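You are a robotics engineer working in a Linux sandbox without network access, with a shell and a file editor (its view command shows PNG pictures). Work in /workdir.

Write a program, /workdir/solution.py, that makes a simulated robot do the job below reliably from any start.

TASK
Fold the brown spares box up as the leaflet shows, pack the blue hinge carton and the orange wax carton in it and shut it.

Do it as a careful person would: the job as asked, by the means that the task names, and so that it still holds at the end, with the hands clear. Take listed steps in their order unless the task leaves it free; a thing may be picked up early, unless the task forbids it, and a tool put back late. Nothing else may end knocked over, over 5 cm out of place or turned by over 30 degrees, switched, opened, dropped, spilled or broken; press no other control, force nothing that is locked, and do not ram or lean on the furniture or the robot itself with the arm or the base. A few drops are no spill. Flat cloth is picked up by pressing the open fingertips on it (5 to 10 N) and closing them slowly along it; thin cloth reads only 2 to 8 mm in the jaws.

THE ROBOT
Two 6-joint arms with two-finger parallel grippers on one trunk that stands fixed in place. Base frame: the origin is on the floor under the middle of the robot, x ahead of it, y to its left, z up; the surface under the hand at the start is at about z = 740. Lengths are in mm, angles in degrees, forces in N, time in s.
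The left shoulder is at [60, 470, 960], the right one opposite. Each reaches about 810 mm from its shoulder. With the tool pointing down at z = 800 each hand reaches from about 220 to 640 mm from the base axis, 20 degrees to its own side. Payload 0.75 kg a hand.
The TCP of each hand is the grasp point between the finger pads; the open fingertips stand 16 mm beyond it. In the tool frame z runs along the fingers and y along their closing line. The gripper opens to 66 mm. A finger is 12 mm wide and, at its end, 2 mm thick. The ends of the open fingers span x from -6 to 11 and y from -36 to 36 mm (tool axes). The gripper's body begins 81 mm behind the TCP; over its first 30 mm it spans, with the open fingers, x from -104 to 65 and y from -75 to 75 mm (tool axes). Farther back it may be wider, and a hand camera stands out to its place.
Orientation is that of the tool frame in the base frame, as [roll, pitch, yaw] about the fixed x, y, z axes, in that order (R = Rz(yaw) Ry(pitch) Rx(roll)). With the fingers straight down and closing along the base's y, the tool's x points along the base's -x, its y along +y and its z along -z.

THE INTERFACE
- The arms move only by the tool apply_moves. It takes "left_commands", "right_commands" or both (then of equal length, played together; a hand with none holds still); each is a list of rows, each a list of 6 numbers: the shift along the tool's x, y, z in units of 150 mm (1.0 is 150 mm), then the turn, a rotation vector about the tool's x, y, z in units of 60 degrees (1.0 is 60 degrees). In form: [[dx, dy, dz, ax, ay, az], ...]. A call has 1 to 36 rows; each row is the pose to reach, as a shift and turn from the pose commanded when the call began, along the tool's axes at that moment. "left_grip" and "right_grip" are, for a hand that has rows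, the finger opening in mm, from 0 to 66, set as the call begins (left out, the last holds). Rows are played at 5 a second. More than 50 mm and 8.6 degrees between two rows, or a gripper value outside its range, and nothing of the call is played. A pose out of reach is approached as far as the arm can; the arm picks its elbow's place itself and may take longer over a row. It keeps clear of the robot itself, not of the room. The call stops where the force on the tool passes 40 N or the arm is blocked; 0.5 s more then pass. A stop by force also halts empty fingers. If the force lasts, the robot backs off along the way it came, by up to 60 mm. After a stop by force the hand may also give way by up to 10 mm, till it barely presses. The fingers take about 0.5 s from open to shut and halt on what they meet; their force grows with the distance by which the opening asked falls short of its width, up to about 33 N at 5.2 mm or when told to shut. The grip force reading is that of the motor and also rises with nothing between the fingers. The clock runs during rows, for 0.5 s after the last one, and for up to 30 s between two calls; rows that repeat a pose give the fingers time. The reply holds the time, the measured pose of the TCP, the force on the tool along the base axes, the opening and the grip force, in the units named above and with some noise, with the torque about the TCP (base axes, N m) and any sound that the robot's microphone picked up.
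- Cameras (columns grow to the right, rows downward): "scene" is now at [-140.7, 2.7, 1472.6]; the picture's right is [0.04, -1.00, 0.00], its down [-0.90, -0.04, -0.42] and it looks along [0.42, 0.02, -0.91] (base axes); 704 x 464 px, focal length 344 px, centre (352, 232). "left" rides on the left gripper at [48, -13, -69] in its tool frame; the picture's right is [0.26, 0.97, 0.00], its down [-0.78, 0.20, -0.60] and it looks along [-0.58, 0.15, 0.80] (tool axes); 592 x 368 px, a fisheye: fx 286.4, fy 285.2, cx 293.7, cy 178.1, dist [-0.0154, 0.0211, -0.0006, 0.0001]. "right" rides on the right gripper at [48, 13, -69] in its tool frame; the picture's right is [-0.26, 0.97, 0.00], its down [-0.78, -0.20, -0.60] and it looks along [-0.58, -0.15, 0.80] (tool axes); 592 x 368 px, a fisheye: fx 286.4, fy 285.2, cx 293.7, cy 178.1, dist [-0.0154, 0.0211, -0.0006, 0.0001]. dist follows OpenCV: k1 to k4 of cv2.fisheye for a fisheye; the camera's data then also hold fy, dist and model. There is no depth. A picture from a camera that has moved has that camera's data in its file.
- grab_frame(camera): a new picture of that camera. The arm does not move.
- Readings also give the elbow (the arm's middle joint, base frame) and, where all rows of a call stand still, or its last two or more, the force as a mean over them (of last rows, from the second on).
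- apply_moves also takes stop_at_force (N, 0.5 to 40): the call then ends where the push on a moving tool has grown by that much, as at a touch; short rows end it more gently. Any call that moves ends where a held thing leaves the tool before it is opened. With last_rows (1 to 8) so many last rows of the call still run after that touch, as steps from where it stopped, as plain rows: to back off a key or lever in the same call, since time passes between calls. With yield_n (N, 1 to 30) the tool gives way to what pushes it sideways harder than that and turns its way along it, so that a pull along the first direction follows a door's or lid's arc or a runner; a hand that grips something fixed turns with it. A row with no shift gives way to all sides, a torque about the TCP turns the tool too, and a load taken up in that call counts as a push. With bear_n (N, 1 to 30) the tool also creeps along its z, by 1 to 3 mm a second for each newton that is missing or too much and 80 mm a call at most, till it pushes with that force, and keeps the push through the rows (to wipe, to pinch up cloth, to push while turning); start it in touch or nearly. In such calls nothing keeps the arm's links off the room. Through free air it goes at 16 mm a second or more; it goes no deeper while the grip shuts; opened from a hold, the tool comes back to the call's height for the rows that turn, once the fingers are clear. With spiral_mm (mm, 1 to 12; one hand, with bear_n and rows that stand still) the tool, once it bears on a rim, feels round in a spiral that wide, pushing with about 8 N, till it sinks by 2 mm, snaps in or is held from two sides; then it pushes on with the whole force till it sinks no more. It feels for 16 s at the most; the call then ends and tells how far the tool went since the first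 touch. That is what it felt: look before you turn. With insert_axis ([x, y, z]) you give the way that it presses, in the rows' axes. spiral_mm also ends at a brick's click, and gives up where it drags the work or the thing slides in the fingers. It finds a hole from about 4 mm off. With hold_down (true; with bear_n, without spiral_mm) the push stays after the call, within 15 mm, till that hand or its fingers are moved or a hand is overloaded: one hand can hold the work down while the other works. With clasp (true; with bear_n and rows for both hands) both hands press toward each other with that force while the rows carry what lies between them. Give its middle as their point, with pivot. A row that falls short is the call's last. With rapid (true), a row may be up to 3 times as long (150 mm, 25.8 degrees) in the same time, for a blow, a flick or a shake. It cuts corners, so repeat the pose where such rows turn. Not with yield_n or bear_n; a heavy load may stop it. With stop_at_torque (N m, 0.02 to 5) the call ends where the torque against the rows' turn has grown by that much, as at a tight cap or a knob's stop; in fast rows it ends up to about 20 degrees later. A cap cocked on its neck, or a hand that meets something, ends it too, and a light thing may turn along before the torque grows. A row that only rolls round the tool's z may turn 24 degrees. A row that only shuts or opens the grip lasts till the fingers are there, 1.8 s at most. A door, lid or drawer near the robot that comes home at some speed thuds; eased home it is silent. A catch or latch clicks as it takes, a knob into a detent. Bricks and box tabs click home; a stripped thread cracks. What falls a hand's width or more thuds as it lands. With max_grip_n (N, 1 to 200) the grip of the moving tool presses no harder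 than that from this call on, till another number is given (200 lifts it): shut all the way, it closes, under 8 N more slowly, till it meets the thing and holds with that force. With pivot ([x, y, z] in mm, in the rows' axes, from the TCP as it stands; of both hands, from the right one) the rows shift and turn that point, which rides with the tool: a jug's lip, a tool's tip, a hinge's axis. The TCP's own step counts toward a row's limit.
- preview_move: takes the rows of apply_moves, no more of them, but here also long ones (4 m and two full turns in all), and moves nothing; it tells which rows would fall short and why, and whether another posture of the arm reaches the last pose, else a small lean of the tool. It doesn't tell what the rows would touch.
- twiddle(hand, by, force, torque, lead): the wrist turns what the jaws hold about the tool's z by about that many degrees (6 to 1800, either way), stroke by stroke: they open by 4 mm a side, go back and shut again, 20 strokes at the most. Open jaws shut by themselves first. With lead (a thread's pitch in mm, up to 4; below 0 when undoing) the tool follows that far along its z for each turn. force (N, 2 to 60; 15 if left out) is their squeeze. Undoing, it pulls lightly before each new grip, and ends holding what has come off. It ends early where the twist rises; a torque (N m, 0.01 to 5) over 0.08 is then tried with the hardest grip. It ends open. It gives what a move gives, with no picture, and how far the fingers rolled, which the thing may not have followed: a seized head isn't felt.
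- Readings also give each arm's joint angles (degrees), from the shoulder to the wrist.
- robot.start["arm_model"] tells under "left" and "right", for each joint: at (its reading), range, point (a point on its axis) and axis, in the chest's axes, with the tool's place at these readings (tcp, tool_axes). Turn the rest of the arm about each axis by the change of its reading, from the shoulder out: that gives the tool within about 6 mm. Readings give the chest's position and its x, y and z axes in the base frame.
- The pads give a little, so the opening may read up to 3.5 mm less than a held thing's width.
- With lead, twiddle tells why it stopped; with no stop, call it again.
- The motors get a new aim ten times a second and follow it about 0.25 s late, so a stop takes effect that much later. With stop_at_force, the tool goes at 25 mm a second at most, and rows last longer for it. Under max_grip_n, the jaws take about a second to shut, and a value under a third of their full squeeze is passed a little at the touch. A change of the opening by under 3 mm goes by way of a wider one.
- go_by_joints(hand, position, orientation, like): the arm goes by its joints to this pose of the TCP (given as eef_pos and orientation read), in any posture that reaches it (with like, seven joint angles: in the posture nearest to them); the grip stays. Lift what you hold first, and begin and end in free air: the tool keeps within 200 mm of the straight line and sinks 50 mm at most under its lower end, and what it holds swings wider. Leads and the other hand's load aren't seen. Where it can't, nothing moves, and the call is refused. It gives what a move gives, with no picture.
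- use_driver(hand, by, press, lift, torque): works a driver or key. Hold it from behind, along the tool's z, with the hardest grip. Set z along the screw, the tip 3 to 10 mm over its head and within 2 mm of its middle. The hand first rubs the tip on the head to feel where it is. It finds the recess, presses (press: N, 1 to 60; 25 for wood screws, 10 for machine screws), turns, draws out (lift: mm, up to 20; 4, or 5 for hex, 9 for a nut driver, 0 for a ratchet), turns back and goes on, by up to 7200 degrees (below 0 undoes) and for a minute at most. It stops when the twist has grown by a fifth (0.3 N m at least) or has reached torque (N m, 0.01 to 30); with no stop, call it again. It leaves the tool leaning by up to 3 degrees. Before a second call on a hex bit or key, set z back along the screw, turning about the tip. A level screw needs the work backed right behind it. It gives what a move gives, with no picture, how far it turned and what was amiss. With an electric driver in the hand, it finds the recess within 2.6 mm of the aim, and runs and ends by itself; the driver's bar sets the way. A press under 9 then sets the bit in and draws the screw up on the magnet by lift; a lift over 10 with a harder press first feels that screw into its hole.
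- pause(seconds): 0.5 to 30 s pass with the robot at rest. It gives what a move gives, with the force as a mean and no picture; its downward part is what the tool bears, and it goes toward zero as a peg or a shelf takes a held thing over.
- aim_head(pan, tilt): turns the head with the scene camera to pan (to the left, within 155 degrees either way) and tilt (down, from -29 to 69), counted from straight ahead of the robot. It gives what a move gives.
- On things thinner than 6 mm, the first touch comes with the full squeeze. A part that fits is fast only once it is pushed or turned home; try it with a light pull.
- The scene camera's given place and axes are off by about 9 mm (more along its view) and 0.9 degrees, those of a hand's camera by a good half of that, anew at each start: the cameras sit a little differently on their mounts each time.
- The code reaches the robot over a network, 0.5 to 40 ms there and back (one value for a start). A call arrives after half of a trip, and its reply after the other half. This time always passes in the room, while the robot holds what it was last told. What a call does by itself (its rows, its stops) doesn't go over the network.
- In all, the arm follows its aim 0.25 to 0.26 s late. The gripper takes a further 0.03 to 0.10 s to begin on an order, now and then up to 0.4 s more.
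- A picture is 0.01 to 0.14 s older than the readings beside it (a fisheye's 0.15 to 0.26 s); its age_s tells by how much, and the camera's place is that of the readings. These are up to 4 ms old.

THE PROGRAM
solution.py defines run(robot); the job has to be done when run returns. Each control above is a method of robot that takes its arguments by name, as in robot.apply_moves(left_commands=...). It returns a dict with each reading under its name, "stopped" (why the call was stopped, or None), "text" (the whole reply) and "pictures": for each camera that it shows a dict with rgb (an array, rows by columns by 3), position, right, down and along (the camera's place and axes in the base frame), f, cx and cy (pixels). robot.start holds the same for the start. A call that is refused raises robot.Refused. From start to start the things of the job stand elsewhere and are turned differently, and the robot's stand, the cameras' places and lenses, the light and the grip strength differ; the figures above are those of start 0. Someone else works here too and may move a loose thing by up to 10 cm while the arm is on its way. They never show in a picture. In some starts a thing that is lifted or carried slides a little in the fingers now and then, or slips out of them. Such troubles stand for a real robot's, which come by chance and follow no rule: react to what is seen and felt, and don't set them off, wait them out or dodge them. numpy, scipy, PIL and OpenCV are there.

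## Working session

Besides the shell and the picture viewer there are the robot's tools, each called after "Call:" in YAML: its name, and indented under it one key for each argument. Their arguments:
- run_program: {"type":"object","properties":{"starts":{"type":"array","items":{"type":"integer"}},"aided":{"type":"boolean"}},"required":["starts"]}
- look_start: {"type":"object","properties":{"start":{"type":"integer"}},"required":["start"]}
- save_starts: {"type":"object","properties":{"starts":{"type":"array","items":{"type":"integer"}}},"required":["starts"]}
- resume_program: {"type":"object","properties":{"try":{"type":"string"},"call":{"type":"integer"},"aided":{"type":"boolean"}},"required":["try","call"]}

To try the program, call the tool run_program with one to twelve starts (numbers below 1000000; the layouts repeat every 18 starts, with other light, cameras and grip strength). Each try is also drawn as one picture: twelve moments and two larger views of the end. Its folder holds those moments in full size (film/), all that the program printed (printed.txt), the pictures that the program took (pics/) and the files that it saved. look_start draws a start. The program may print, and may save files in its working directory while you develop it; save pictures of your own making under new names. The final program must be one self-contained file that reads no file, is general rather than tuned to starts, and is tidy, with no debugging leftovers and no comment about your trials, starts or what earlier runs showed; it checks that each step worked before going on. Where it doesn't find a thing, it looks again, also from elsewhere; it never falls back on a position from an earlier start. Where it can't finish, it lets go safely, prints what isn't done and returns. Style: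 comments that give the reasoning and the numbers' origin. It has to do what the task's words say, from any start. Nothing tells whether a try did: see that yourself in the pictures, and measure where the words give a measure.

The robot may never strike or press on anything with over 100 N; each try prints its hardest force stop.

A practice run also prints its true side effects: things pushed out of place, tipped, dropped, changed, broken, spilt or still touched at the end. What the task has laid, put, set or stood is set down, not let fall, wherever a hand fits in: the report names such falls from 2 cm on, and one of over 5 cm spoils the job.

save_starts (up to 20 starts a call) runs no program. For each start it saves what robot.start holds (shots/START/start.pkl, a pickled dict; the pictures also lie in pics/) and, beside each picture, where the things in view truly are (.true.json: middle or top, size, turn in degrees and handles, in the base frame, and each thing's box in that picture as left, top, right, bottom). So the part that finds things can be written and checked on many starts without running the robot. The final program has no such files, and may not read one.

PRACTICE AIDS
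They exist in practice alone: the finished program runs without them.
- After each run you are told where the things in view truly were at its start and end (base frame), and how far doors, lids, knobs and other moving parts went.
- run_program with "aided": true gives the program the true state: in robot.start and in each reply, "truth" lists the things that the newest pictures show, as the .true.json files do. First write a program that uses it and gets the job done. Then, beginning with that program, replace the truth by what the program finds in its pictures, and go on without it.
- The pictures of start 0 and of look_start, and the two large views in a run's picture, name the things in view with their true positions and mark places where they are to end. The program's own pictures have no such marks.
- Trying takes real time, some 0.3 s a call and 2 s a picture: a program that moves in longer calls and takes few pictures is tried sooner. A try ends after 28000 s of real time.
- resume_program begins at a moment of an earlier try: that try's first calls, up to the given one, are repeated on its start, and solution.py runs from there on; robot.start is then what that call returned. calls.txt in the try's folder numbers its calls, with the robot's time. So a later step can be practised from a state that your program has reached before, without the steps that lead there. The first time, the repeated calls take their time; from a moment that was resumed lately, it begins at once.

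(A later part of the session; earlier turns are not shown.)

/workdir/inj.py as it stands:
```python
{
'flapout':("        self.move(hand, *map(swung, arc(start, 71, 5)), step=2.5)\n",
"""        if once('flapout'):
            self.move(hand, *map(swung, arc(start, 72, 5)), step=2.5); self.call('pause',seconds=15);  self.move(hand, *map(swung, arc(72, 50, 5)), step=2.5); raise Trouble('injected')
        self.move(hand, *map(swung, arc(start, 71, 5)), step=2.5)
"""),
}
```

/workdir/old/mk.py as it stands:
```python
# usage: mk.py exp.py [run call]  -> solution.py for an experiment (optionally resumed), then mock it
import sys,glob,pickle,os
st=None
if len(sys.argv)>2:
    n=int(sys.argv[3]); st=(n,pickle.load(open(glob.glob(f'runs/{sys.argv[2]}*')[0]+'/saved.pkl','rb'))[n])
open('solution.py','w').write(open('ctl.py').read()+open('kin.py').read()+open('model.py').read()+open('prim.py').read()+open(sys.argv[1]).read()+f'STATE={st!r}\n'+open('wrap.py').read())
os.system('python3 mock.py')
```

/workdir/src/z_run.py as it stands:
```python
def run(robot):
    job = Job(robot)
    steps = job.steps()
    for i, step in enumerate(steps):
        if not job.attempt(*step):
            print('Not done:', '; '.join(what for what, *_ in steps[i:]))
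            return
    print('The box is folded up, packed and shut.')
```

```bash
cd /workdir && cat src/a_geom.py src/b_box.py && cat mk.py
```

```text
from contextlib import suppress
from functools import partial
from itertools import product

import cv2
import numpy as np
from scipy.ndimage import map_coordinates
from scipy.optimize import least_squares, minimize
from scipy.spatial.transform import Rotation

# ----------------------------------------------------------------------------- geometry

TABLE = 740.0                       # height of the work surface, from the task sheet
SIDE = {'left': 1, 'right': -1}
OTHER = {'left': 'right', 'right': 'left'}


def vec(*numbers):
    return np.array(numbers, float)


X, Y, UP = np.eye(3)


def sin(degrees):
    return np.sin(np.radians(degrees))


def cos(degrees):
    return np.cos(np.radians(degrees))


def unit(v):
    return v / (np.linalg.norm(v, axis=-1, keepdims=True) + 1e-12)


def turn(rotation_vector):
    """Rotation matrix of a rotation vector in degrees."""
    return cv2.Rodrigues(np.radians(rotation_vector))[0]


def turn_vector(R):
    return Rotation.from_matrix(R).as_rotvec(degrees=True)


def rot(axis, degrees):
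    return turn(unit(axis) * degrees)


def compose(a, b):
    """Poses are (position, rotation matrix); this is pose b, given in frame a."""
    return a[0] + a[1] @ b[0], a[1] @ b[1]


def relative(a, b):
    """Pose b as seen from frame a."""
    return a[1].T @ (b[0] - a[0]), a[1].T @ b[1]


def nudged(pose, change):
    """The pose shifted and turned by six numbers along its own axes."""
    return compose(pose, (change[:3], turn(change[3:6])))


def between(a, b, t):
    return a[0] + (b[0] - a[0]) * t, a[1] @ turn(turn_vector(a[1].T @ b[1]) * t)


def steps_needed(a, b, mm, degrees):
    shift, R = relative(a, b)
    return int(max(np.linalg.norm(shift) / mm, np.linalg.norm(turn_vector(R)) / degrees) - 1e-6) + 1


def arc(start, end, step=12):
    """Angles from just after start up to end, at most step apart."""
    return np.linspace(start, end, int(abs(end - start) / step) + 2)[1:]


class Trouble(Exception):
    """A step did not work out."""


# ----------------------------------------------------------------------------- arm kinematics
# Link lengths are those of robot.start['arm_model']. The robot lists seven joint angles, of
# which the third never moves; the six others are used here.

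TOOL_AXES = np.array([[0, 0, 1.], [0, 1, 0], [-1, 0, 0]])     # tool axes with a straight wrist
UPPER_ARM, FOREARM, HAND = vec(60, 0, 300), 300., 199.8


def shoulder(hand):
    return vec(60, 470 * SIDE[hand], 960)


def chain(hand, q):
    """The tool's pose, and the axis of each joint with a point on it."""
    s = SIDE[hand]
    base = rot(UP, -s * q[0])
    upper = base @ rot(Y, q[1])
    fore = upper @ rot(Y, q[2] - 90)
    rolled = fore @ rot(X, -s * q[3])
    bent = rolled @ rot(Y, q[4])
    elbow = shoulder(hand) + upper @ UPPER_ARM
    wrist = elbow + fore[:, 0] * FOREARM
    pose = wrist + bent[:, 0] * HAND, bent @ rot(X, -s * q[5]) @ TOOL_AXES
    axes = [-s * UP, base[:, 1], base[:, 1], -s * fore[:, 0], rolled[:, 1], -s * bent[:, 0]]
    return pose, np.array(axes), np.array([shoulder(hand)] * 2 + [elbow] + [wrist] * 3)


def tool_pose(hand, q):
    return chain(hand, q)[0]


def joints_for(hand, pose, near=None):
    """Elbow-up joint angles; of the two wrist postures the one nearest to near, if given."""
    s = SIDE[hand]
    wrist = pose[0] - HAND * pose[1][:, 2] - shoulder(hand)
    d, a, b = np.linalg.norm(wrist), np.linalg.norm(UPPER_ARM), FOREARM
    if d >= a + b:
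        raise Trouble(f'the {hand} hand cannot reach {pose[0].round()}')
    yaw, rise = np.degrees([np.arctan2(wrist[1], wrist[0]), np.arcsin(wrist[2] / d)])
    upper = rise + np.degrees(np.arccos((a * a + d * d - b * b) / (2 * a * d)))
    fore = rise - np.degrees(np.arccos((b * b + d * d - a * a) / (2 * b * d)))
    lean = 90 - upper - np.degrees(np.arctan2(UPPER_ARM[0], UPPER_ARM[2]))
    M = (rot(UP, yaw) @ rot(Y, -fore)).T @ pose[1] @ TOOL_AXES.T
    roll, bend, spin = np.degrees([np.arctan2(M[1, 0], -M[2, 0]), np.arccos(np.clip(M[0, 0], -1, 1)),
                                   np.arctan2(M[0, 1], M[0, 2])])
    q = vec(-s * yaw, lean, 90 - fore - lean, -s * roll, bend, -s * spin)
    flipped = (q * vec(1, 1, 1, 1, -1, 1) + vec(180, 180, 180, 0, 180, 0)) % 360 - 180
    return q if near is None or np.abs(q - near).sum() < np.abs(flipped - near).sum() else flipped


def weight_torques(hand, q):
    """Torque of the arm's weight on each joint in N m, with rough masses for its three links."""
    pose, axes, points = chain(hand, q)
    links = [(0.8, points[1] + 0.7 * (points[2] - points[1]), 2),
             (0.85, points[2] + 0.6 * (points[3] - points[2]), 3),
             (0.9, points[3] + 0.45 * (pose[0] - points[3]), 5)]
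    levers = sum(kg * (middle - points) * (np.arange(6) < carried_by)[:, None] for kg, middle, carried_by in links)
    return 0.00981 * (levers[:, 0] * axes[:, 1] - levers[:, 1] * axes[:, 0])


def arm_spheres(hand, q, opening):
    """Spheres (x, y, z, radius) that cover the arm, to tell what it hides in a picture."""
    (p, R), _, points = chain(hand, q)
    fingers = [(2, k * (opening / 2 + 0.27 * d), 16 - d, 9 + 0.32 * d) for k in (1, -1) for d in (0, 12, 26, 42, 60, 80)]
    body = [(0, -50, -96, 42), (0, 0, -96, 42), (0, 50, -96, 42), (50, -13 * SIDE[hand], -85, 30),
            (-88, 0, -125, 47), (0, 0, -150, 50), (0, 0, -200, 50)]
    spheres = [(*(p + R @ part[:3]), part[3]) for part in fingers + body]
    for a, b in ((points[1], points[2]), (points[2], points[3])):
        spheres += [(*middle, 45) for middle in np.linspace(a, b, 7)]
    return np.array(spheres)


# ----------------------------------------------------------------------------- the box
# Box frame: origin on the table under the middle of the box floor, u (= x) toward the lid,
# v (= y) to the left. A panel is its parent and its outline on the flat blank, as measured in
# the hand cameras' pictures; the line from the last corner to the first is its crease.
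# A box state is a dict of x, y, yaw and each panel's fold angle (0 flat, 90 as in the shut box).

CARD = 3.0                          # thickness of the board


def mirrored(half):
    return half + [(u, -v) for u, v in half[::-1]]


def blank_panels():
    panels = {'floor': (None, mirrored([(-66.5, 108.3), (66.5, 108.3)])),
              'front': ('floor', mirrored([(-66.5, 105), (-129, 105)])),
              'back': ('floor', mirrored([(66.5, 105), (129.4, 105)])),
              'lid': ('back', mirrored([(129.4, 97.2), (259.3, 97.2)])),
              'flap': ('lid', mirrored([(259.3, 93.7), (292, 93.7), (309, 87), (316.5, 70)]))}
    ear = [(69.3, 105), (70, 164), (74, 168), (111, 168), (124, 143), (127, 105)]
    wing = [(130.5, 97.2), (135, 111), (148, 126.5), (168, 142), (190, 151.7), (234, 151.7), (252, 97.2)]
    for side, s in SIDE.items():
        for name, parent, outline in (
                ('front ear', 'front', [(-1.6 - u, v) for u, v in ear]),
                ('back ear', 'back', ear),
                ('outer', 'floor', [(-68, 108.3), (-68, 171.3), (66.5, 171.3), (66.5, 108.3)]),
                ('top', f'{side} outer', [(-64.7, 171.3), (-64.7, 178.1), (63, 178.1), (63, 171.3)]),
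                ('inner', f'{side} top', [(-64.7, 178.1), (-61.7, 239.7), (60, 239.7), (63, 178.1)]),
                ('wing', 'lid', wing)):
            panels[f'{side} {name}'] = parent, [(u, v * s) for u, v in outline]
    return {name: (parent, np.array([(u, v, CARD / 2) for u, v in outline]))
            for name, (parent, outline) in panels.items()}


PANELS = blank_panels()
NAMES = list(PANELS)


def outward_normals(outline):
    """Normals in the card's plane; number i belongs to the edge from corner i - 1 to corner i."""
    normals = unit(np.cross(outline - np.roll(outline, 1, 0), UP))
    return normals * np.sign(((outline - outline.mean(0)) * normals).sum(1))[:, None]


NORMALS = {name: outward_normals(outline) for name, (_, outline) in PANELS.items()}
FOLD_AXES = {name: np.cross(UP, normals[0]) for name, normals in NORMALS.items()}


def box_frame(box):
    return vec(box['x'], box['y'], TABLE), rot(UP, box['yaw'])


def panel_poses(folds, floor=(np.zeros(3), np.eye(3))):
    """For each panel the pose that takes a point of the flat blank to its folded place."""
    poses = {'floor': floor}
    for name in NAMES[1:]:
        parent, outline = PANELS[name]
        R = turn(FOLD_AXES[name] * folds.get(name, 0))
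        poses[name] = compose(poses[parent], (outline[0] - R @ outline[0], R))
    return poses


def on_panel(folds, name, u, v, inward=0):
    """Box-frame place of the blank's point (u, v), inward mm off the middle of the board."""
    p, R = panel_poses(folds)[name]
    return p + R @ vec(u, v, CARD / 2 + inward)


def depth_in(name, points):
    """How far points of the flat blank lie inside a panel's (convex) outline."""
    return ((PANELS[name][1] * NORMALS[name]).sum(1) - points @ NORMALS[name].T).min(-1)


CUT, CREASE, GAP = range(3)


def blank_marks():
    """Points about 10 mm apart on all that shows as a line: panel, place, normal, sort, and whether
    a slit, slot, tab or second crease right beside it blurs it while it lies flat."""
    marks = []
    for number, (name, (parent, outline)) in enumerate(PANELS.items()):
        for i, normal in enumerate(NORMALS[name]):
            count = int(np.linalg.norm(outline[i] - outline[i - 1]) / 10)
            for point in np.linspace(outline[i - 1], outline[i], count + 2)[1:-1]:
                joined, slit = (any(depth_in(other, point + gap * normal) > 0 for other in NAMES) for gap in (1, 8))
                by_tab = 14 < abs(point[0]) < 54
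                if i == 0 and parent:
                    marks.append((number, point, normal, CREASE, by_tab or abs(point[1]) > 170))
                elif not joined:
                    marks.append((number, point, normal, CUT, by_tab or slit))
                    if 'ear' in name and abs(point[0]) < 73:        # the slit beside the outer wall
                        marks.append((number, point + 1.5 * normal, normal, GAP, False))
    # The four slots for the inner walls' tabs.
    marks += [(0, vec(k * u, s * 101.9, CARD / 2), Y, GAP, False)
              for u in (26, 31, 37, 42) for k in (1, -1) for s in (1, -1)]
    return [np.array(column) for column in zip(*marks)]


MARK_PANEL, MARK_PLACE, MARK_NORMAL, MARK_SORT, MARK_BLURRED = blank_marks()
MARK_TANGENT = np.cross(UP, MARK_NORMAL)


class Shape:
    """A box state laid out in the base frame."""

    def __init__(self, box):
        poses = panel_poses(box, box_frame(box)).values()
        self.shifts, self.turns = (np.array(part) for part in zip(*poses))
        self.folds = np.array([box.get(name, 0) for name in NAMES])

    def directions(self, marks, local):
        return np.einsum('nij,nj->ni', self.turns[MARK_PANEL[marks]], local)

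    def points(self, marks, local):
        return self.directions(marks, local) + self.shifts[MARK_PANEL[marks]]

    def hides(self, eye, points):
        """Whether a panel lies between the eye and each point; where panels meet, the doubt is for the point."""
        hidden = np.zeros(len(points), bool)
        for name, shift, R in zip(NAMES, self.shifts, self.turns):
            local = (points - shift) @ R
            ray = (eye - shift) @ R - local
            t = (CARD / 2 - local[:, 2]) / (ray[:, 2] + 1e-9)
            margin = np.where(t * np.linalg.norm(ray, axis=1) > 7, -2, 4)
            hidden |= ((0 < t) & (t < 1) & (np.abs(local[:, 2] - CARD / 2) > 0.55 * CARD)
                       & (depth_in(name, local + t[:, None] * ray) > margin))
        return hidden


# usage: mk.py [final | LAST [run step]]
import sys,glob,pickle,re
src=''.join(open(f).read() for f in sorted(glob.glob('/workdir/src/[a-y]_*.py')))
if sys.argv[1:2]==['final']: src+=open('/workdir/src/z_run.py').read()
else:
    st=None
    if len(sys.argv)>3:
        st=pickle.load(open(glob.glob(f'/workdir/runs/{sys.argv[2]}*')[0]+'/saved.pkl','rb'))[int(sys.argv[3])]; print('resume at call',pickle.loads(st)[1])
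    src+=f'STATE={st!r}\nLAST={sys.argv[1] if len(sys.argv)>1 else 99}\n'+open('/workdir/harness.py').read()
    import os
    if os.environ.get('TRIES'): src=src.replace('for again in range(5)','for again in range(%s)'%os.environ['TRIES'])
    if os.environ.get('INJ'):
        for key in os.environ['INJ'].split(','):
            a,b=eval(open('/workdir/inj.py').read())[key]; assert src.count(a)==1,(src.count(a),a); src=src.replace(a,b)
        src+='''
_N={}
def once(k,n=1):
    _N[k]=_N.get(k,0)+1
    if _N[k]<=n: log('INJECT',k)
    return _N[k]<=n
'''
open('/workdir/solution.py','w').write(src); compile(src,'s','exec')
```

```bash
cd /workdir && cat -n src/c_vision.py
```

```text
     1	# ----------------------------------------------------------------------------- finding the box
     2	
     3	COLOUR_STEP, DARK_LINE, ANY_EDGE = range(3)
     4	DIRECTIONS = 24                     # edge directions told apart, 15 degrees each
     5	
     6	
     7	def line_maps(rgb):
     8	    """How much each pixel looks like each kind of line, for each direction of its normal.
     9	
    10	    Board and wooden table are about equally bright, but the table is yellower. That tint,
    11	    log G - 0.6 log R - 0.4 log B, does not change in shadow. It steps by about 0.03 at a cut
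    12	    edge; a crease is about 6 % darker than the board; faces at an angle differ by 12 % or more.
    13	    These typical values give 1 in the maps."""
    14	    logs = np.log(rgb.astype(np.float32) + 5)
    15	    light, tint = logs.mean(-1), logs @ np.float32([-0.6, 1, -0.4])
    16	    maps = np.empty((3, DIRECTIONS) + light.shape, np.float32)
    17	    y, x = np.mgrid[-9:10, -9:10]
    18	    for k in range(DIRECTIONS // 2):
    19	        angle = 360 * k / DIRECTIONS
    20	        across, along = (x * cos(angle) + y * sin(angle)) / 1.15, (y * cos(angle) - x * sin(angle)) / 3.5
    21	        bell = np.exp(-(across ** 2 + along ** 2) / 2)
    22	        step, ridge = across * bell, (across ** 2 - np.average(across ** 2, weights=bell)) * bell
    23	        step, ridge = (2 * kernel / np.abs(kernel).sum() for kernel in (step, ridge))
    24	        tint_step = cv2.filter2D(tint, -1, step) / 0.03
    25	        light_step = np.abs(cv2.filter2D(light, -1, step)) / 0.12
    26	        dark = cv2.filter2D(light, -1, ridge) / 0.04 - light_step
    27	        both_ways = slice(k, None, DIRECTIONS // 2)
    28	        maps[COLOUR_STEP, both_ways] = tint_step, -tint_step
    29	        maps[DARK_LINE, both_ways] = dark
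    30	        maps[ANY_EDGE, both_ways] = np.maximum(np.hypot(light_step, tint_step), dark / 2)
    31	    return maps
    32	
    33	
    34	def stated_pose(picture):
    35	    axes = np.array([picture['right'], picture['down'], picture['along']]).T
    36	    return vec(*picture['position']), Rotation.from_matrix(axes).as_matrix()
    37	
    38	
    39	class View:
    40	    """A picture, the best known pose of its camera, and spheres that cover the arms in it."""
    41	
    42	    def __init__(self, picture, pose, spheres):
    43	        self.picture, self.pose = picture, pose
    44	        # The spheres are kept in the camera's frame, where its own hand stays put.
    45	        spheres = spheres[np.linalg.norm(spheres[:, :3] - pose[0], axis=1) > spheres[:, 3]]
    46	        self.middles, self.radii = (spheres[:, :3] - pose[0]) @ pose[1], spheres[:, 3]
    47	        self.fisheye = picture.get('model') == 'fisheye'
    48	        # Halved, a hand camera's pixel covers about 2 mm of the box, as the scene camera's does.
    49	        self.scale = 0.5 if self.fisheye else 1
    50	        self.rgb = cv2.resize(np.ascontiguousarray(picture['rgb']), None, fx=self.scale, fy=self.scale,
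    51	                              interpolation=cv2.INTER_AREA)
    52	        self.size = vec(*self.rgb.shape[1::-1])
    53	        self.maps, self.lenient = line_maps(self.rgb), {}
    54	
    55	    def pixels(self, points, pose=None):
    56	        eye, R = pose or self.pose
    57	        local, lens = (points - eye) @ R, self.picture
    58	        if self.fisheye:
    59	            radius = np.hypot(local[..., :1], local[..., 1:2]) + 1e-9
    60	            angle = np.arctan2(radius, local[..., 2:])
    61	            flat = local[..., :2] / radius * angle * np.polyval([*lens['dist'][::-1], 1], angle ** 2)
    62	        else:
    63	            flat = local[..., :2] / local[..., 2:]
    64	        return (flat * (lens['f'], lens.get('fy', lens['f'])) + (lens['cx'], lens['cy'])) * self.scale - 0.5
    65	
    66	    def open_to(self, points, pose=None):
    67	        """Whether points are well inside the picture and not behind the robot."""
    68	        eye, R = pose or self.pose
    69	        off_centre = np.abs(self.pixels(points, pose) - self.size / 2)
    70	        inside = (off_centre < self.size / 2 - 8).all(1) & (np.linalg.norm(off_centre, axis=1) < self.size[0] / 2)
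    71	        rays, reach = unit(points - eye), np.linalg.norm(points - eye, axis=1)
    72	        along = rays @ R @ self.middles.T
    73	        miss = (self.middles ** 2).sum(1) - along ** 2
    74	        behind_arm = ((miss < self.radii ** 2) & (along > 0) & (along < reach[:, None] + 10)).any(1)
    75	        # The chest plate reaches to x = 170 and up to z = 840.
    76	        height_at_plate = eye[2] + (170 - eye[0]) * rays[:, 2] / (rays[:, 0] + 1e-9)
    77	        behind_chest = (points[:, 0] < 185) | ((eye[0] < 170) & (height_at_plate < 855))
    78	        return inside & ~behind_arm & ~behind_chest
    79	
    80	    def expected(self, shape, pose=None):
    81	        """The marks that should show: their numbers, their places on the blank, their kinds of
    82	        line, and +1 or -1 as their panel shows its inner or its outer face."""
    83	        eye = (pose or self.pose)[0]
    84	        every = np.arange(len(MARK_PANEL))
    85	        cut, crease, gap = (MARK_SORT == sort for sort in (CUT, CREASE, GAP))
    86	        sight = np.einsum('nij,ni->nj', shape.turns[MARK_PANEL], eye - shape.points(every, MARK_PLACE))
    87	        sense, outside = np.sign(sight[:, 2]), (sight * MARK_NORMAL).sum(1)
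    88	        fold = np.clip(shape.folds[MARK_PANEL], -100, 100) * crease
    89	        # A cut edge shows its far corner against the background where its cut face is in sight,
    90	        # else its near one. A crease shows its inner corner if both inner faces are in sight.
    91	        inner = (sense > 0) & (sight[:, 2] * cos(fold) - outside * sin(fold) > 0)
    92	        face = np.select([cut, gap, inner], [-sense * np.sign(outside), 0.7, 1], -1) * CARD / 2
    93	        local = MARK_PLACE + face[:, None] * (UP - MARK_NORMAL * (sin(fold / 2) / cos(fold / 2))[:, None])
    94	        points = shape.points(every, local)
    95	        lying = (points[:, 2] < TABLE + 5) & (shape.turns[MARK_PANEL, 2, 2] > cos(10))
    96	        kind = np.select([~cut & (np.abs(fold) < 10), lying], [DARK_LINE, COLOUR_STEP], ANY_EDGE)
    97	        # Far or foreshortened marks are thinned out to about one in 3 pixels.
    98	        spacing = np.linalg.norm(self.pixels(shape.points(every, local + 10 * MARK_TANGENT), pose)
    99	                                 - self.pixels(points, pose), axis=1)
   100	        distinct = np.where(gap, lying & (spacing > 5), every * 0.618 % 1 < spacing / 3) & ~(lying & MARK_BLURRED)
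   101	        seen = distinct & self.open_to(points, pose) & ~shape.hides(eye, points)
   102	        return every[seen], local[seen], kind[seen], sense[seen]
   103	
   104	    def lines(self, shape, marks, local, sense, pose=None):
   105	        """Pixel and outward normal in the picture of each mark."""
   106	        points = shape.points(marks, local)
   107	        pixels = self.pixels(points, pose)
   108	        along = unit(self.pixels(points + shape.directions(marks, MARK_TANGENT[marks]), pose) - pixels)
   109	        return pixels, along[:, ::-1] * (-1, 1) * sense[:, None]
   110	
   111	    def profiles(self, kind, pixels, normals, offsets, twist=0):
   112	        """Each mark's line map across the mark, for its own direction or one twist steps off it."""
   113	        probes = pixels[:, None] + offsets[:, None] * normals[:, None]
   114	        layer = kind * DIRECTIONS + (direction_numbers(normals) + twist) % DIRECTIONS
   115	        return map_coordinates(self.maps.reshape(-1, *self.rgb.shape[:2]),
   116	                               [layer[:, None] + 0 * offsets, probes[..., 1], probes[..., 0]], order=1)
   117	
   118	    def match(self, shape, span, pose=None):
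   119	        """For each expected mark the strongest fitting line within span pixels across it."""
   120	        marks, local, kind, sense = self.expected(shape, pose)
   121	        pixels, normals = self.lines(shape, marks, local, sense, pose)
   122	        offsets = np.arange(-span - 1.5, span + 1.6, 0.25)
   123	        profiles = self.profiles(kind, pixels, normals, offsets)
   124	        # A parabola through the values a pixel to either side places the peak between pixels.
   125	        best, rows = profiles[:, 4:-4].argmax(1) + 4, np.arange(len(marks))
   126	        before, peak, after = (profiles[rows, best + k] for k in (-4, 0, 4))
   127	        shift = offsets[best] + (after - before) / (4 * peak - 2 * before - 2 * after + 1e-9)
   128	        found = (peak > 0.35) & (peak > before) & (peak > after) & (np.abs(shift) < span)
   129	        return marks[found], local[found], sense[found], (pixels + shift[:, None] * normals)[found], len(marks)
   130	
   131	    def misfit(self, shape, matched, pose=None):
   132	        marks, local, sense, found, _ = matched
   133	        pixels, normals = self.lines(shape, marks, local, sense, pose)
   134	        return ((found - pixels) * normals).sum(1)
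   135	
   136	    def agreement(self, box, pose=None):
   137	        """How many marks have their line within a pixel, and how many should show."""
   138	        matched = self.match(Shape(box), 3, pose)
   139	        return int((np.abs(self.misfit(Shape(box), matched, pose)) < 1).sum()), matched[-1]
   140	
   141	    def support(self, box, name, pose):
   142	        """How well the picture supports the angle of one fold, in marks; a mark on nothing costs 0.2.
   143	
   144	        Grain and shading also raise the line maps. So a line counts only by what it has more than
   145	        2 pixels to either side and than turned by 30 degrees. Marks that fall on one line share it."""
   146	        shape = Shape(box)
   147	        marks, local, kind, sense = self.expected(shape, pose)
   148	        (pixels, normals), offsets = self.lines(shape, marks, local, sense, pose), np.arange(-2, 2.1, 0.5)
   149	        own, *rivals = (self.profiles(kind, pixels, normals, offsets + aside, twist)
   150	                        for aside, twist in ((0, 0), (2, 0), (-2, 0), (0, 2), (0, -2)))
   151	        support = (np.clip(2 * (own - np.max(rivals, 0)), 0, 1) * np.exp(-(offsets / 1.2) ** 2 / 2)).max(1)
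   152	        own_crease = (MARK_PANEL[marks] == NAMES.index(name)) & (MARK_SORT[marks] == CREASE)
   153	        gaps = pixels - pixels[:, None]
   154	        distances = (gaps ** 2).sum(2) / 9 + (gaps * normals).sum(2) ** 2 / 2
   155	        sharing = (np.exp(-distances / 2) * (np.abs(normals @ normals.T) > cos(25))).sum(1)
   156	        return ((support - 0.2) / sharing)[~own_crease].sum()
   157	
   158	    def lenient_maps(self, slack):
   159	        """Line maps that forgive slack pixels; capped, and zero on average over any clutter."""
   160	        if slack not in self.lenient:
   161	            disc = cv2.getStructuringElement(cv2.MORPH_ELLIPSE, (2 * slack + 1,) * 2)
   162	            maps = [cv2.dilate(np.clip(m, 0, 1.2), disc) for m in self.maps.reshape(-1, *self.rgb.shape[:2])]
   163	            self.lenient = {slack: np.reshape([m - cv2.blur(m, (25, 25)) for m in maps], self.maps.shape)}
   164	        return self.lenient[slack]
   165	
   166	    def scores(self, box, slack, shifts=np.zeros((1, 3)), panels=NAMES):
   167	        """How well the picture supports these panels at each shift; a mark on nothing costs 0.1."""
   168	        shape = Shape(box)
   169	        expected = self.expected(shape)
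   170	        wanted = np.isin(NAMES, panels)[MARK_PANEL[expected[0]]]
   171	        marks, local, kind, sense = (part[wanted] for part in expected)
   172	        direction = direction_numbers(self.lines(shape, marks, local, sense)[1])
   173	        pixels = self.pixels(shape.points(marks, local) + shifts[:, None])
   174	        column, row = np.clip(pixels + 0.5, 0, self.size - 1).astype(int).transpose(2, 0, 1)
   175	        return (self.lenient_maps(slack)[kind, direction, row, column] - 0.1).sum(1)
   176	
   177	
   178	def direction_numbers(normals):
   179	    return np.rint(np.arctan2(normals[:, 1], normals[:, 0]) / (2 * np.pi) * DIRECTIONS).astype(int) % DIRECTIONS
   180	
   181	
   182	def search_place(views, box, reach, swing, panels=NAMES):
   183	    """Try the box all over a square on the table and a range of yaws, coarsely and then finely."""
   184	    for reach, swing, step, slack in ((reach, swing, 8, 2), (9, 3, 3, 1)):
   185	        grid = np.arange(-(reach // step), reach // step + 1) * step
   186	        shifts = np.array([vec(x, y, 0) for x in grid for y in grid])
   187	        # At the blank's rim, 230 mm out, a yaw step of step / 4 degrees is as long as a grid step.
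   188	        yaws = box['yaw'] + np.linspace(-swing, swing, 2 * int(np.ceil(4 * swing / step)) + 1)
   189	        scores = np.array([sum(view.scores({**box, 'yaw': yaw}, slack, shifts, panels) for view in views)
   190	                           for yaw in yaws])
   191	        i, j = np.unravel_index(scores.argmax(), scores.shape)
   192	        box = {**box, 'x': box['x'] + shifts[j, 0], 'y': box['y'] + shifts[j, 1], 'yaw': yaws[i]}
   193	    return box
   194	
   195	
   196	def search_fold(views, poses, box, name):
   197	    """Try one fold at all angles; each 40 degrees from the expected one needs one more mark's support."""
   198	    expected = box.get(name, 0)
   199	    angles = np.arange(-72 if 'ear' in name else -12, 125, 1.5 if name in ('back', 'lid') else 3)
   200	    scores = [sum(view.support({**box, name: angle}, name, pose) for view, pose in zip(views, poses))
   201	              for angle in angles]
   202	    return {**box, name: angles[np.argmax(scores - np.abs(angles - expected) / 40)]}
   203	
   204	
   205	def adjust(views, build, spread, spans, start=None):
   206	    """Least-squares fit of numbers x, a priori 0 +- spread, to the lines in the views.
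   207	
   208	    build(x) gives the box state and each view's camera pose. Lines are matched anew for each
   209	    span; the Cauchy loss keeps shadows and wood grain from pulling."""
   210	    x = np.zeros(len(spread)) if start is None else start
   211	    for span in spans:
   212	        box, poses = build(x)
   213	        matches = [view.match(Shape(box), span, pose) for view, pose in zip(views, poses)]
   214	
   215	        def residuals(x):
   216	            box, poses = build(x)
   217	            shape = Shape(box)
   218	            misfits = np.concatenate([view.misfit(shape, matched, pose)
   219	                                      for view, matched, pose in zip(views, matches, poses)])
   220	            return np.r_[np.sign(misfits) * np.sqrt(np.log1p((4 * misfits / span) ** 2)), x / spread]
   221	
   222	        x = least_squares(residuals, x, x_scale=spread, max_nfev=12, ftol=1e-4).x
   223	    return x
   224	
   225	
   226	def camera_on_box(view, box, pose):
   227	    """The camera pose near the given one at which the picture fits the box best."""
   228	    change = adjust([view], lambda x: (box, [nudged(pose, x)]), vec(15, 15, 15, 3, 3, 3), (7, 4, 3, 2))
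   229	    return nudged(pose, change)
   230	
   231	
   232	def refine(views, box, folds, spans):
   233	    """Fit the box's place and these folds; gives the box state and each view's camera pose."""
   234	    keys, frame = ['x', 'y', 'yaw', *folds], box_frame(box)
   235	
   236	    def build(x):
   237	        return ({**box, **{key: box[key] + change for key, change in zip(keys, x)}},
   238	                [compose(nudged(frame, change), relative(frame, view.pose))
   239	                 for view, change in zip(views, x[len(keys):].reshape(-1, 6))])
   240	
   241	    # Calibration on the flat blank leaves each camera a little free to swing round the box.
   242	    spread = np.r_[np.full(len(keys), 3.), np.tile([0.5, 0.5, 0.5, 0.3, 0.3, 0.1], len(views))]
   243	    return build(adjust(views, build, spread, spans))
   244	
   245	
   246	def fit_box(views, box, unsure):
   247	    """The box state near the given one that fits the views, and the share of marks that agree with it."""
   248	    box, poses = refine(views, box, [], (4,))
   249	    for name in unsure:
   250	        box = search_fold(views, poses, box, name)
   251	    # The long walls and the lid keep creeping by a few degrees; all else rests or is locked.
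   252	    creeping = [name for name in ('front', 'back', 'lid') if name in box and name not in unsure]
   253	    box, poses = refine(views, box, unsure + creeping, (4, 2.5, 2))
   254	    agreeing, showing = np.sum([view.agreement(box, pose) for view, pose in zip(views, poses)], 0)
   255	    return box, agreeing / max(showing, 60)
   256	
   257	
   258	def follow(views, expected, unsure):
   259	    """Fit the box where it is expected; while that fits poorly, also nearby, and as far off as someone
   260	    may have moved it. That search goes by the panels whose folds are known."""
   261	    sure = []
   262	    for name, (parent, _) in PANELS.items():
   263	        if parent is None or parent in sure and name not in unsure:
   264	            sure.append(name)
   265	    best = fit_box(views, expected, unsure)
   266	    for good, reach, swing in ((0.75, 24, 6), (0.6, 136, 40)):
   267	        if best[1] < good:
   268	            moved = search_place(views, expected, reach, swing, sure)
   269	            best = max(best, fit_box(views, moved, unsure), key=lambda fit: fit[1])
   270	    return best
   271	
   272	
   273	# ----------------------------------------------------------------------------- finding the cartons
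   274	
   275	# Each carton's hand, its size, and the weights on log R, G, B that tell it from wood and board,
   276	# with about half of its difference from them as the threshold.
   277	CARTONS = {'blue hinge carton': ('left', vec(100, 52, 19), (-1, 0, 1.15), 0.58),
   278	           'orange wax carton': ('right', vec(90, 45, 18), (1.1, -1, 0), 0.27)}
   279	CELL = 2.0                          # mm per cell of the top view
   280	
   281	
   282	def find_carton(view, name, box, base=TABLE):
   283	    """The carton's x, y and yaw if it lies flat at height base, and how well its outline fits (0 to 1).
   284	
   285	    The picture is redrawn as a top view of the plane of the carton's top. There the carton
   286	    covers its top face and its foot as seen through that plane."""
   287	    _, size, weights, threshold = CARTONS[name]
   288	    corner, top, eye = vec(170, -660), base + size[2], view.pose[0]
   289	    cells = np.stack(np.meshgrid(np.arange(280), np.arange(660)), -1)
   290	    points = np.dstack([corner + cells * CELL, np.full(cells.shape[:2], top)])
   291	    colour = np.log(view.rgb + np.float32(5)) @ np.float32(weights)
   292	    colour = cv2.remap(colour, view.pixels(points).astype(np.float32), None, cv2.INTER_LINEAR)
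   293	    sparse = points[::2, ::2].reshape(-1, 3)
   294	    visible = (view.open_to(sparse) & ~Shape(box).hides(eye, sparse)).reshape(330, 140).repeat(2, 0).repeat(2, 1)
   295	    if not visible.any():
   296	        return None, 0
   297	    distance = np.linalg.norm(points - box_frame(box)[0], axis=-1)
   298	    near_box = visible & (distance <= np.median(distance[visible]))       # mostly table and board
   299	    colour = (colour - np.median(colour[near_box])) / threshold
   300	    # Closing joins the mask up over the carton's white print.
   301	    mask = cv2.morphologyEx((visible & (colour > 1)).astype(np.uint8), cv2.MORPH_CLOSE, np.ones((5, 5)))
   302	    face = np.array([(1, 1), (1, -1), (-1, -1), (-1, 1)]) * size[:2] / 2
   303	
   304	    def filled(outline):
   305	        hull = cv2.convexHull(np.rint(outline * 16).astype(np.int32))
   306	        return (cv2.fillConvexPoly(np.zeros_like(mask), hull, 1, shift=4) > 0) & visible
   307	
   308	    def mismatch(place, blob):
   309	        upper = place[:2] + face @ rot(UP, place[2])[:2, :2].T
   310	        lower = upper + (eye[:2] - upper) * size[2] / (eye[2] - base)
   311	        model = filled((np.vstack([upper, lower]) - corner) / CELL)
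   312	        return 1 - np.count_nonzero(model & blob) / np.count_nonzero(model | blob)
   313	
   314	    best = None, 0
   315	    for contour in cv2.findContours(mask, cv2.RETR_EXTERNAL, cv2.CHAIN_APPROX_SIMPLE)[0]:
   316	        blob = filled(contour[:, 0])
   317	        area = np.count_nonzero(blob) * CELL ** 2 / (size[0] * size[1])
   318	        if 0.55 < area < 2.5 and np.percentile(colour[blob], 85) > 1.35:
   319	            start = min((vec(*points[blob].mean(0)[:2], yaw) for yaw in range(0, 180, 10)),
   320	                        key=lambda place: mismatch(place, blob))
   321	            fit = minimize(mismatch, start, args=(blob,), method='Nelder-Mead',
   322	                           options={'initial_simplex': start + 8 * np.eye(4, 3), 'xatol': 0.3, 'fatol': 0.01})
   323	            if 1 - fit.fun > best[1]:
   324	                best = dict(zip(('x', 'y', 'yaw'), fit.x)), 1 - fit.fun
   325	    return best
   326	
   327	
```

```bash
cd /workdir && cat -n src/d_motion.py src/z_run.py; cat harness.py
```

```text
     1	# ----------------------------------------------------------------------------- moving the arms
     2	
     3	TIP = vec(2, 0, 16)                 # middle between the fingertips, in the tool frame
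     4	OPEN, FULL = 66, 200                # widest opening; the max_grip_n that lifts the limit
     5	# The joints are soft. From their readings against their commands: stiffness in N m per degree,
     6	# sag in degrees per N m of the arm's weight, and the lag by friction in degrees.
     7	STIFFNESS = vec(1.3, 4.2, 4, 0.95, 1, 0.25)
     8	SAG = vec(0, 0.132, 0.118, 0.75, 0.4, 0)
     9	LAG, LAG_PER_LOAD = vec(0.16, 0, 0.4, 0.2, 0.22, 0.15), vec(0, 0.1, 0, 0, 0, 0)
    10	# Likely size of an arm's reading errors: joint zeros, place of the arm, seat of its camera.
    11	ERROR_SPREAD = vec(2, 0.7, 0.7, 4, 2, 2, 3, 3, 1, 4, 4, 5, 0.4, 0.4, 0.4)
    12	
    13	
    14	def to(place=None, axes=None, push=(0, 0, 0)):
    15	    """A waypoint in the box frame: fingertip place, tool axes (None keeps either) and force in N."""
    16	    return place, axes, vec(*push)
    17	
    18	
    19	def pointing(azimuth, dip, roll=0):
    20	    """Tool axes for fingers that point along azimuth and dip below level; at roll 0 the camera is below."""
    21	    return rot(UP, azimuth) @ rot(Y, dip) @ TOOL_AXES @ rot(UP, roll)
    22	
    23	
    24	class Arm:
    25	    """One arm: where it truly is, and what to command so that it gets where it should."""
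    26	
    27	    def __init__(self, hand, start):
    28	        self.hand, self.tip, self.errors = hand, TIP, np.zeros(15)
    29	        self.holding = None         # how it holds the box down
    30	        self.load = None            # the carton in its jaws, and the fingertips' pose in that carton's frame
    31	        self.read(start)
    32	        self.mount = relative(self.stated, stated_pose(start['pictures'][hand]))
    33	        self.settle()
    34	
    35	    @property
    36	    def pins_blank(self):
    37	        return bool(self.holding) and self.holding[0] == 'press'
    38	
    39	    def read(self, reply):
    40	        self.stated = (vec(*reply[self.hand + '_eef_pos']),
    41	                       Rotation.from_euler('xyz', reply[self.hand + '_orientation'], degrees=True).as_matrix())
    42	        self.opening = reply[self.hand + '_grip_width']
    43	        # Pose and joint angles are rounded separately, so their mean is finer than either.
    44	        self.q = np.delete(vec(*reply[self.hand + '_joint angles']), 2)
    45	        if self.q[2] > 20:
    46	            self.q += np.clip(joints_for(self.hand, self.stated, self.q) - self.q, -0.15, 0.15) / 2
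    47	
    48	    def settle(self):
    49	        """Take the present pose as the goal, without any push."""
    50	        self.command, self.aimed, self.goal = self.stated, self.q, self.true_pose(self.q)
    51	        self.push, self.heading = np.zeros(3), np.zeros(6)
    52	
    53	    def true_pose(self, q, errors=None):
    54	        errors = self.errors if errors is None else errors
    55	        p, R = tool_pose(self.hand, q + errors[:6])
    56	        return p + errors[6:9], R
    57	
    58	    def camera_pose(self, q, errors):
    59	        return nudged(compose(self.true_pose(q, errors), self.mount), errors[9:])
    60	
    61	    def readings_for(self, pose, near=None):
    62	        return joints_for(self.hand, (pose[0] - self.errors[6:9], pose[1]), near) - self.errors[:6]
    63	
    64	    def aim(self, pose, push):
    65	        """The pose to command so that, despite sag and friction, the tool gets there and pushes so."""
    66	        q = self.readings_for(pose, self.aimed)
    67	        self.heading = np.clip(self.heading + (q - self.aimed) / 0.12, -1, 1)
    68	        self.aimed, self.goal, self.push = q, pose, push
    69	        (p, R), axes, points = chain(self.hand, q)
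    70	        weight = weight_torques(self.hand, q)
    71	        torques = np.cross(axes, (p + R @ self.tip - points) / 1000) @ push
    72	        lead = self.heading * (LAG + LAG_PER_LOAD * np.abs(weight)) - SAG * weight + torques / STIFFNESS
    73	        return tool_pose(self.hand, q + lead)
    74	
    75	
    76	class Rig:
    77	    """Both arms and the cameras, worked in the frame of the box."""
    78	
    79	    def __init__(self, robot):
    80	        self.robot = robot
    81	        self.arms = {hand: Arm(hand, robot.start) for hand in SIDE}
    82	        self.box = {'x': 0, 'y': 0, 'yaw': 0}
    83	        self.scene_error = np.zeros(6)
    84	        self.clicks = 0
    85	        for hand, arm in self.arms.items():
    86	            self.by_joints(hand, arm.aim(arm.goal, arm.push), arm.q)
    87	
    88	    def call(self, control, **arguments):
    89	        reply = getattr(self.robot, control)(**arguments)
    90	        for arm in self.arms.values():
    91	            arm.read(reply)
    92	        self.clicks += str(reply.get('heard')).count('click')
    93	        return reply
    94	
    95	    def by_joints(self, hand, command, like):
    96	        self.arms[hand].command = command
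    97	        return self.call('go_by_joints', hand=hand, position=command[0].tolist(), like=np.insert(like, 2, 0).tolist(),
    98	                         orientation=Rotation.from_matrix(command[1]).as_euler('xyz', degrees=True).tolist())
    99	
   100	    def in_base(self, hand, place, axes):
   101	        return compose(box_frame(self.box), (place - axes @ self.arms[hand].tip, axes))
   102	
   103	    def where(self, hand, measured=False):
   104	        """The fingertip's goal, or its measured pose, in the box frame."""
   105	        arm = self.arms[hand]
   106	        p, R = relative(box_frame(self.box), arm.true_pose(arm.q) if measured else arm.goal)
   107	        return p + R @ arm.tip, R
   108	
   109	    def path(self, hand, ways, step=30):
   110	        """Straight lines through the waypoints, as base-frame poses and pushes for one row each."""
   111	        yaw = rot(UP, self.box['yaw'])
   112	        pose, push, path = self.where(hand), self.arms[hand].push, []
   113	        for place, axes, new_push in ways:
   114	            new_pose = pose[0] if place is None else place, pose[1] if axes is None else axes
   115	            for t in np.linspace(0, 1, steps_needed(pose, new_pose, step, min(step / 1.5, 6.5)) + 1)[1:]:
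   116	                path.append((self.in_base(hand, *between(pose, new_pose, t)), push + (yaw @ new_push - push) * t))
   117	            pose, push = new_pose, yaw @ new_push
   118	        return path
   119	
   120	    def play(self, paths, patience=4, **options):
   121	        """Run one path for each given hand, all in step."""
   122	        last, rows = {hand: self.arms[hand].command for hand in paths}, []
   123	        for i in range(max(map(len, paths.values()))):
   124	            new = {hand: self.arms[hand].aim(*path[min(i, len(path) - 1)]) for hand, path in paths.items()}
   125	            count = max(steps_needed(last[hand], new[hand], 49, 8.4) for hand in paths)    # the limits of a row
   126	            rows += [(i, {hand: between(last[hand], new[hand], t) for hand in paths})
   127	                     for t in np.linspace(0, 1, count + 1)[1:]]
   128	            last = new
   129	        for first in range(0, len(rows), 30):
   130	            batch, commands = rows[first:first + 30], {}
   131	            for hand in paths:
   132	                changes = [relative(self.arms[hand].command, row[hand]) for _, row in batch]
   133	                commands[hand + '_commands'] = [np.r_[p / 150, turn_vector(R) / 60].tolist() for p, R in changes]
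   134	                self.arms[hand].command = batch[-1][1][hand]
   135	            reply = self.call('apply_moves', **commands, **options)
   136	            stopped = reply['stopped'] or next((key for key in reply if 'out of reach' in key), None)
   137	            if stopped:
   138	                i = batch[int(stopped.split()[3]) - 1 if 'in row' in stopped else -1][0]
   139	                rest = {hand: path[min(i, len(path) - 1):] for hand, path in paths.items()}
   140	                return self.go_on(rest, stopped, patience, options)
   141	
   142	    def go_on(self, paths, stopped, patience, options):
   143	        """Play the rest after a harmless stop: card that folds away from the jaws counts as a lost
   144	        load, and an intended push can pass the force limit, as the joints' friction adds to its reading."""
   145	        aims = {hand: paths.get(hand, [(arm.goal, arm.push)]) for hand, arm in self.arms.items()}
   146	        overloaded = [hand for hand in SIDE if 'force' in stopped and hand in stopped and aims[hand][0][1].any()]
   147	        if not patience or not (overloaded or 'held thing' in stopped) or any(self.arms[hand].load for hand in paths):
   148	            raise Trouble(stopped)
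   149	        for hand in overloaded:
   150	            aims[hand] = [(pose, 0.7 * push) for pose, push in aims[hand]]
   151	        # Any stop makes both arms give up their commands, so they get them anew, the holding one first.
   152	        for hand in sorted(SIDE, key=lambda hand: hand in paths):
   153	            arm = self.arms[hand]
   154	            if hand in paths:
   155	                arm.aimed = arm.q
   156	            self.by_joints(hand, arm.aim(*aims[hand][0]), arm.q)
   157	        self.play({hand: aims[hand] for hand in paths}, patience - 1, **options)
   158	
   159	    def move(self, hand, *ways, grip=None, squeeze=FULL, step=30):
   160	        """Move the fingertip through waypoints, step mm a row; the jaws go to grip as it starts."""
   161	        options = {} if grip is None else {hand + '_grip': float(grip), 'max_grip_n': squeeze}
   162	        self.play({hand: self.path(hand, ways or [to()], step)}, **options)
   163	
   164	    def lift(self, hand, height):
   165	        self.move(hand, to(self.where(hand)[0] + height * UP))
   166	
   167	    def travel(self, hand, place, axes, grip=None):
   168	        """Go through free air by the joints, which keeps the wrist within its ranges."""
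   169	        arm, pose = self.arms[hand], self.in_base(hand, place, axes)
   170	        start, end = arm.aimed, arm.readings_for(pose)
   171	        if start[4] * end[4] < 0 or min(abs(start[4]), abs(end[4])) < 15:
   172	            # Rows cannot lead the wrist through its straight posture.
   173	            arm.aimed = end - np.sign(end - start)
   174	            stopped = self.by_joints(hand, arm.aim(pose, np.zeros(3)), end)['stopped']
   175	            if stopped:
   176	                raise Trouble(stopped)
   177	            start = end
   178	        count = int(np.abs((end - start) * vec(2, 2, 1.5, 1, 1, 0.8)).max() / 6) + 1
   179	        path = [(arm.true_pose(q), np.zeros(3)) for q in np.linspace(start, end, count + 1)[1:]]
   180	        self.play({hand: path}, **({} if grip is None else {hand + '_grip': float(grip)}))
   181	        if np.linalg.norm(arm.true_pose(arm.q)[0] - pose[0]) > 3.5:
   182	            # Rows count from a command that cannot be read; a miss in free air means it has drifted.
   183	            self.by_joints(hand, arm.command, end)
   184	
   185	    def can_reach(self, hand, place, axes):
   186	        """Whether a pose is within reach and the joints' ranges, and clear of chest plate and leaflet."""
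   187	        pose = self.in_base(hand, place, axes)
   188	        if not 150 < np.linalg.norm(pose[0] - HAND * pose[1][:, 2] - shoulder(hand)) < 588:
   189	            return False
   190	        q = self.arms[hand].readings_for(pose)
   191	        # Corners of the finger rail, the camera and the bracket opposite it. The chest plate ends at
   192	        # x = 176 and z = 850; the leaflet leans back from about x = 650.
   193	        corners = [(x, k * y, z) for x, y, z in ((-30, 76, -80), (30, 76, -80), (68, 28, -66), (-118, 21, -99))
   194	                   for k in (1, -1)]
   195	        x, _, z = (pose[0] + np.array(corners) @ pose[1].T).T
   196	        return (q[1] < 67 and q[4] < 122 and max(abs(q[3]), abs(q[5])) < 170
   197	                and not ((x < 182) & (z < 850) | (x > 630 + 0.3 * (z - TABLE))).any())
   198	
   199	    def view(self, camera):
   200	        picture = self.robot.grab_frame(camera=camera)['pictures'][camera]
   201	        spheres = np.vstack([arm_spheres(hand, arm.q + arm.errors[:6], arm.opening) + vec(*arm.errors[6:9], 0)
   202	                             for hand, arm in self.arms.items()])
   203	        if camera == 'scene':
   204	            return View(picture, nudged(stated_pose(picture), self.scene_error), spheres)
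   205	        arm = self.arms[camera]
   206	        return View(picture, arm.camera_pose(arm.q, arm.errors), spheres)
   207	
   208	    def views(self, *cameras):
   209	        # Pictures are up to 0.26 s old, so the arms first get time to come to rest.
   210	        self.call('pause', seconds=0.5)
   211	        return [self.view(camera) for camera in cameras]
   212	
   213	
   214	def run(robot):
   215	    job = Job(robot)
   216	    steps = job.steps()
   217	    for i, step in enumerate(steps):
   218	        if not job.attempt(*step):
   219	            print('Not done:', '; '.join(what for what, *_ in steps[i:]))
   220	            return
   221	    print('The box is folded up, packed and shut.')
# ---- development harness (not part of the final program)
import pickle, sys, builtins, traceback, time
np.set_printoptions(precision=1, suppress=True, linewidth=200)
_f=open('log.txt','w')
def log(*a): builtins.print(*a,file=_f,flush=True)
def print(*a): builtins.print(*a); log('PRINT',*a)
TN={'front wall':'front','back wall':'back','tuck flap':'flap','lid':'lid'}
for _s in SIDE: TN.update({f'{_s} front ear':f'{_s} front ear',f'{_s} back ear':f'{_s} back ear',f'{_s} outer wall':f'{_s} outer',f'{_s} wall top':f'{_s} top',f'{_s} inner wall':f'{_s} inner',f'{_s} lid wing':f'{_s} wing'})
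def ab(k): return k if ' ' not in k else ''.join(w[0] for w in k.split())
def truebox(T):
    b={}; A=[];B=[]; N=[]
    for t in T or []:
        if t['name']=='brown spares box': b.update(x=t['centre'][0],y=t['centre'][1],yaw=t['yaw']+90,tilt=t['tilt']); A.append((0,0)); B.append(t['centre'][:2]); N.append(t['n']); nb=t['n']
        elif 'now' in t and t['name'].startswith('brown'):
            n=TN[t['name'][17:]]; b[n]=t['now']; a={'front':(-66.5,0),'back':(66.5,0),'left outer':(0,108.3),'right outer':(0,-108.3)}.get(n)
            if a: A.append(a); B.append(t['pivot'][:2]); N.append(t['n'])
    if 'x' in b:
        k=np.array(N)==max(N); A=np.array(A)[k];B=np.array(B)[k]; a=(A-A.mean(0))@[1,1j]; c=(B-B.mean(0))@[1,1j]; y=np.degrees(np.angle((c*a.conj()).sum()))
        if len(A)>1: b['yaw']=float(np.clip(y,b['yaw']-.5,b['yaw']+.5)) if nb==max(N) else y
        b['x'],b['y']=B.mean(0)-rot(UP,b['yaw'])[:2,:2]@A.mean(0)
    return b
class Spy:
    def __init__(s,r): s.r=r; s.n=0; s.start=r.start; s.Refused=r.Refused; s.last=r.start; s.T={}
    def __getattr__(s,k):
        def f(**a):
            o=getattr(s.r,k)(**a); s.n+=1
            if 'left_ft_force' in o: s.last=o
            s.T.update({t['name']:{**t,'n':s.n} for t in o.get('truth',[])})
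            if o.get('stopped'): log('STOP',s.n,o['stopped'][:90])
            for key in o:
                if key=='heard' or 'reach' in key: log('NOTE',s.n,key,o[key])
            return o
        return f
def I(v): return '['+' '.join(str(int(round(x))) for x in v)+']'
class Dev(Job):
    shown={}; looks=[]; taken=[]
    def play(s,paths,*a,**k):
        if a: return Job.play(s,paths,*a,**k)
        try: Job.play(s,paths,**k)
        finally:
            f=sys._getframe(1)
            tr=f.f_code.co_name=='travel'
            while f.f_code.co_name in ('move','lift','travel'): f=f.f_back
            b=truebox(s.robot.T.values()); ch={k:v for k,v in b.items() if abs(v-s.shown.get(k,0))>=(1.5 if k!='yaw' else .7)}; s.shown.update(ch)
            log(f"#{s.robot.n}{'~' if tr else ' '}{f.f_code.co_name}:{f.f_lineno-f.f_code.co_firstlineno}",*[f"{h[0].upper()}{I(s.where(h,True)[0])} e{s.where(h,True)[0]-s.where(h)[0]} F{I(rot(UP,-s.box['yaw'])@s.robot.last[h+'_ft_force'])} w{s.arms[h].opening:.1f}/{s.robot.last[h+'_finger_force']:.0f}" for h in paths],'|',*[f'{ab(k)}={v:.0f}' for k,v in ch.items()])
    def byj(s,*a): log('BYJ',s.robot.n,a[0],sys._getframe(1).f_code.co_name); return Job.by_joints(s,*a)
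    def view(s,c):
        v=Job.view(s,c); s.taken.append(dict(n=s.robot.n,cam=c,picture=v.picture,pose=v.pose,middles=v.middles,radii=v.radii,q=s.arms[c].q if c in SIDE else None,truth=list(s.robot.T.values()),box=dict(s.box))); return v
    def look(s,*h,**k):
        i=len(s.taken); before=dict(s.box)
        try: return Job.look(s,*h,**k)
        finally:
            b=truebox(s.robot.T.values()); s.looks.append(dict(n=s.robot.n,views=(i,len(s.taken)),before=before,unsure=k.get('unsure') or {},after=dict(s.box),truth=b))
            log(f'LOOK{len(s.looks)-1} #{s.robot.n}',place_of(s.box),'err',place_of(s.box)-place_of(b) if 'x' in b else '',*[f"{ab(n)}={s.box.get(n,0):.0f}/{b.get(n,999):.0f}" for n in NAMES[1:] if n in (k.get('unsure') or {}) or abs(s.box.get(n,0)-b.get(n,s.box.get(n,0)))>5])
    def locate(s,name,views,*a):
        o=Job.locate(s,name,views,*a); t=s.robot.T.get(name); log('CARTON',name[:4],len(s.taken)-1,o and place_of(o),t and (t['centre'],t['yaw'],t['tilt']),['%.2f'%find_carton(v,name,s.box,*a)[1] for v in views]); return o
    def seat(s,*a): o=Job.seat(s,*a); log('SEAT',o); return o
    def calibrate(s,*a):
        Job.calibrate(s,*a); b=truebox(s.robot.T.values()); log('CAL',place_of(s.box),place_of(b) if 'x' in b else '',s.scene_error)
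        for h in SIDE: log('   ',s.arms[h].errors)
def run(robot):
    r=Spy(robot)
    if STATE:
        Dev.by_joints=lambda *a:0; P=dict(position=[0,0,0],right=[1,0,0],down=[0,1,0],along=[0,0,1]); r.start={'t':0,**r.start,'pictures':dict(left=P,right=P)}; r.last=r.start
        for h in SIDE:
            for k,v in (('_eef_pos',[300,0,900]),('_orientation',[180,0,180]),('_grip_width',0),('_joint angles',[0]*7)): r.start.setdefault(h+k,v)
    job=Dev(r); Dev.by_joints=Dev.byj; steps=job.steps(); saved={}; first=0
    if STATE:
        first,r.n,A,J=pickle.loads(STATE); vars(job).update(J)
        for h in A: vars(job.arms[h]).update(A[h])
    try:
        for i,(what,step,folds) in enumerate(steps):
            if i<first: continue
            saved[i]=pickle.dumps((i,r.n,{h:vars(a) for h,a in job.arms.items()},{k:v for k,v in vars(job).items() if k not in ('robot','arms')}))
            log(f'STEP {i} {what} after call {r.n} t={r.last["t"]:.0f}')
            if i>=LAST: break
            if not job.attempt(what,step,folds): print('gave up',what); break
        else: print('DONE')
    except Exception: builtins.print(traceback.format_exc()[-400:])
    pickle.dump(saved,open('saved.pkl','wb'))
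    for t in job.taken: t['picture']={**t['picture'],'rgb':cv2.imencode('.png',t['picture']['rgb'])[1]}
    pickle.dump((job.taken,job.looks),open('pics.pkl','wb'))
```

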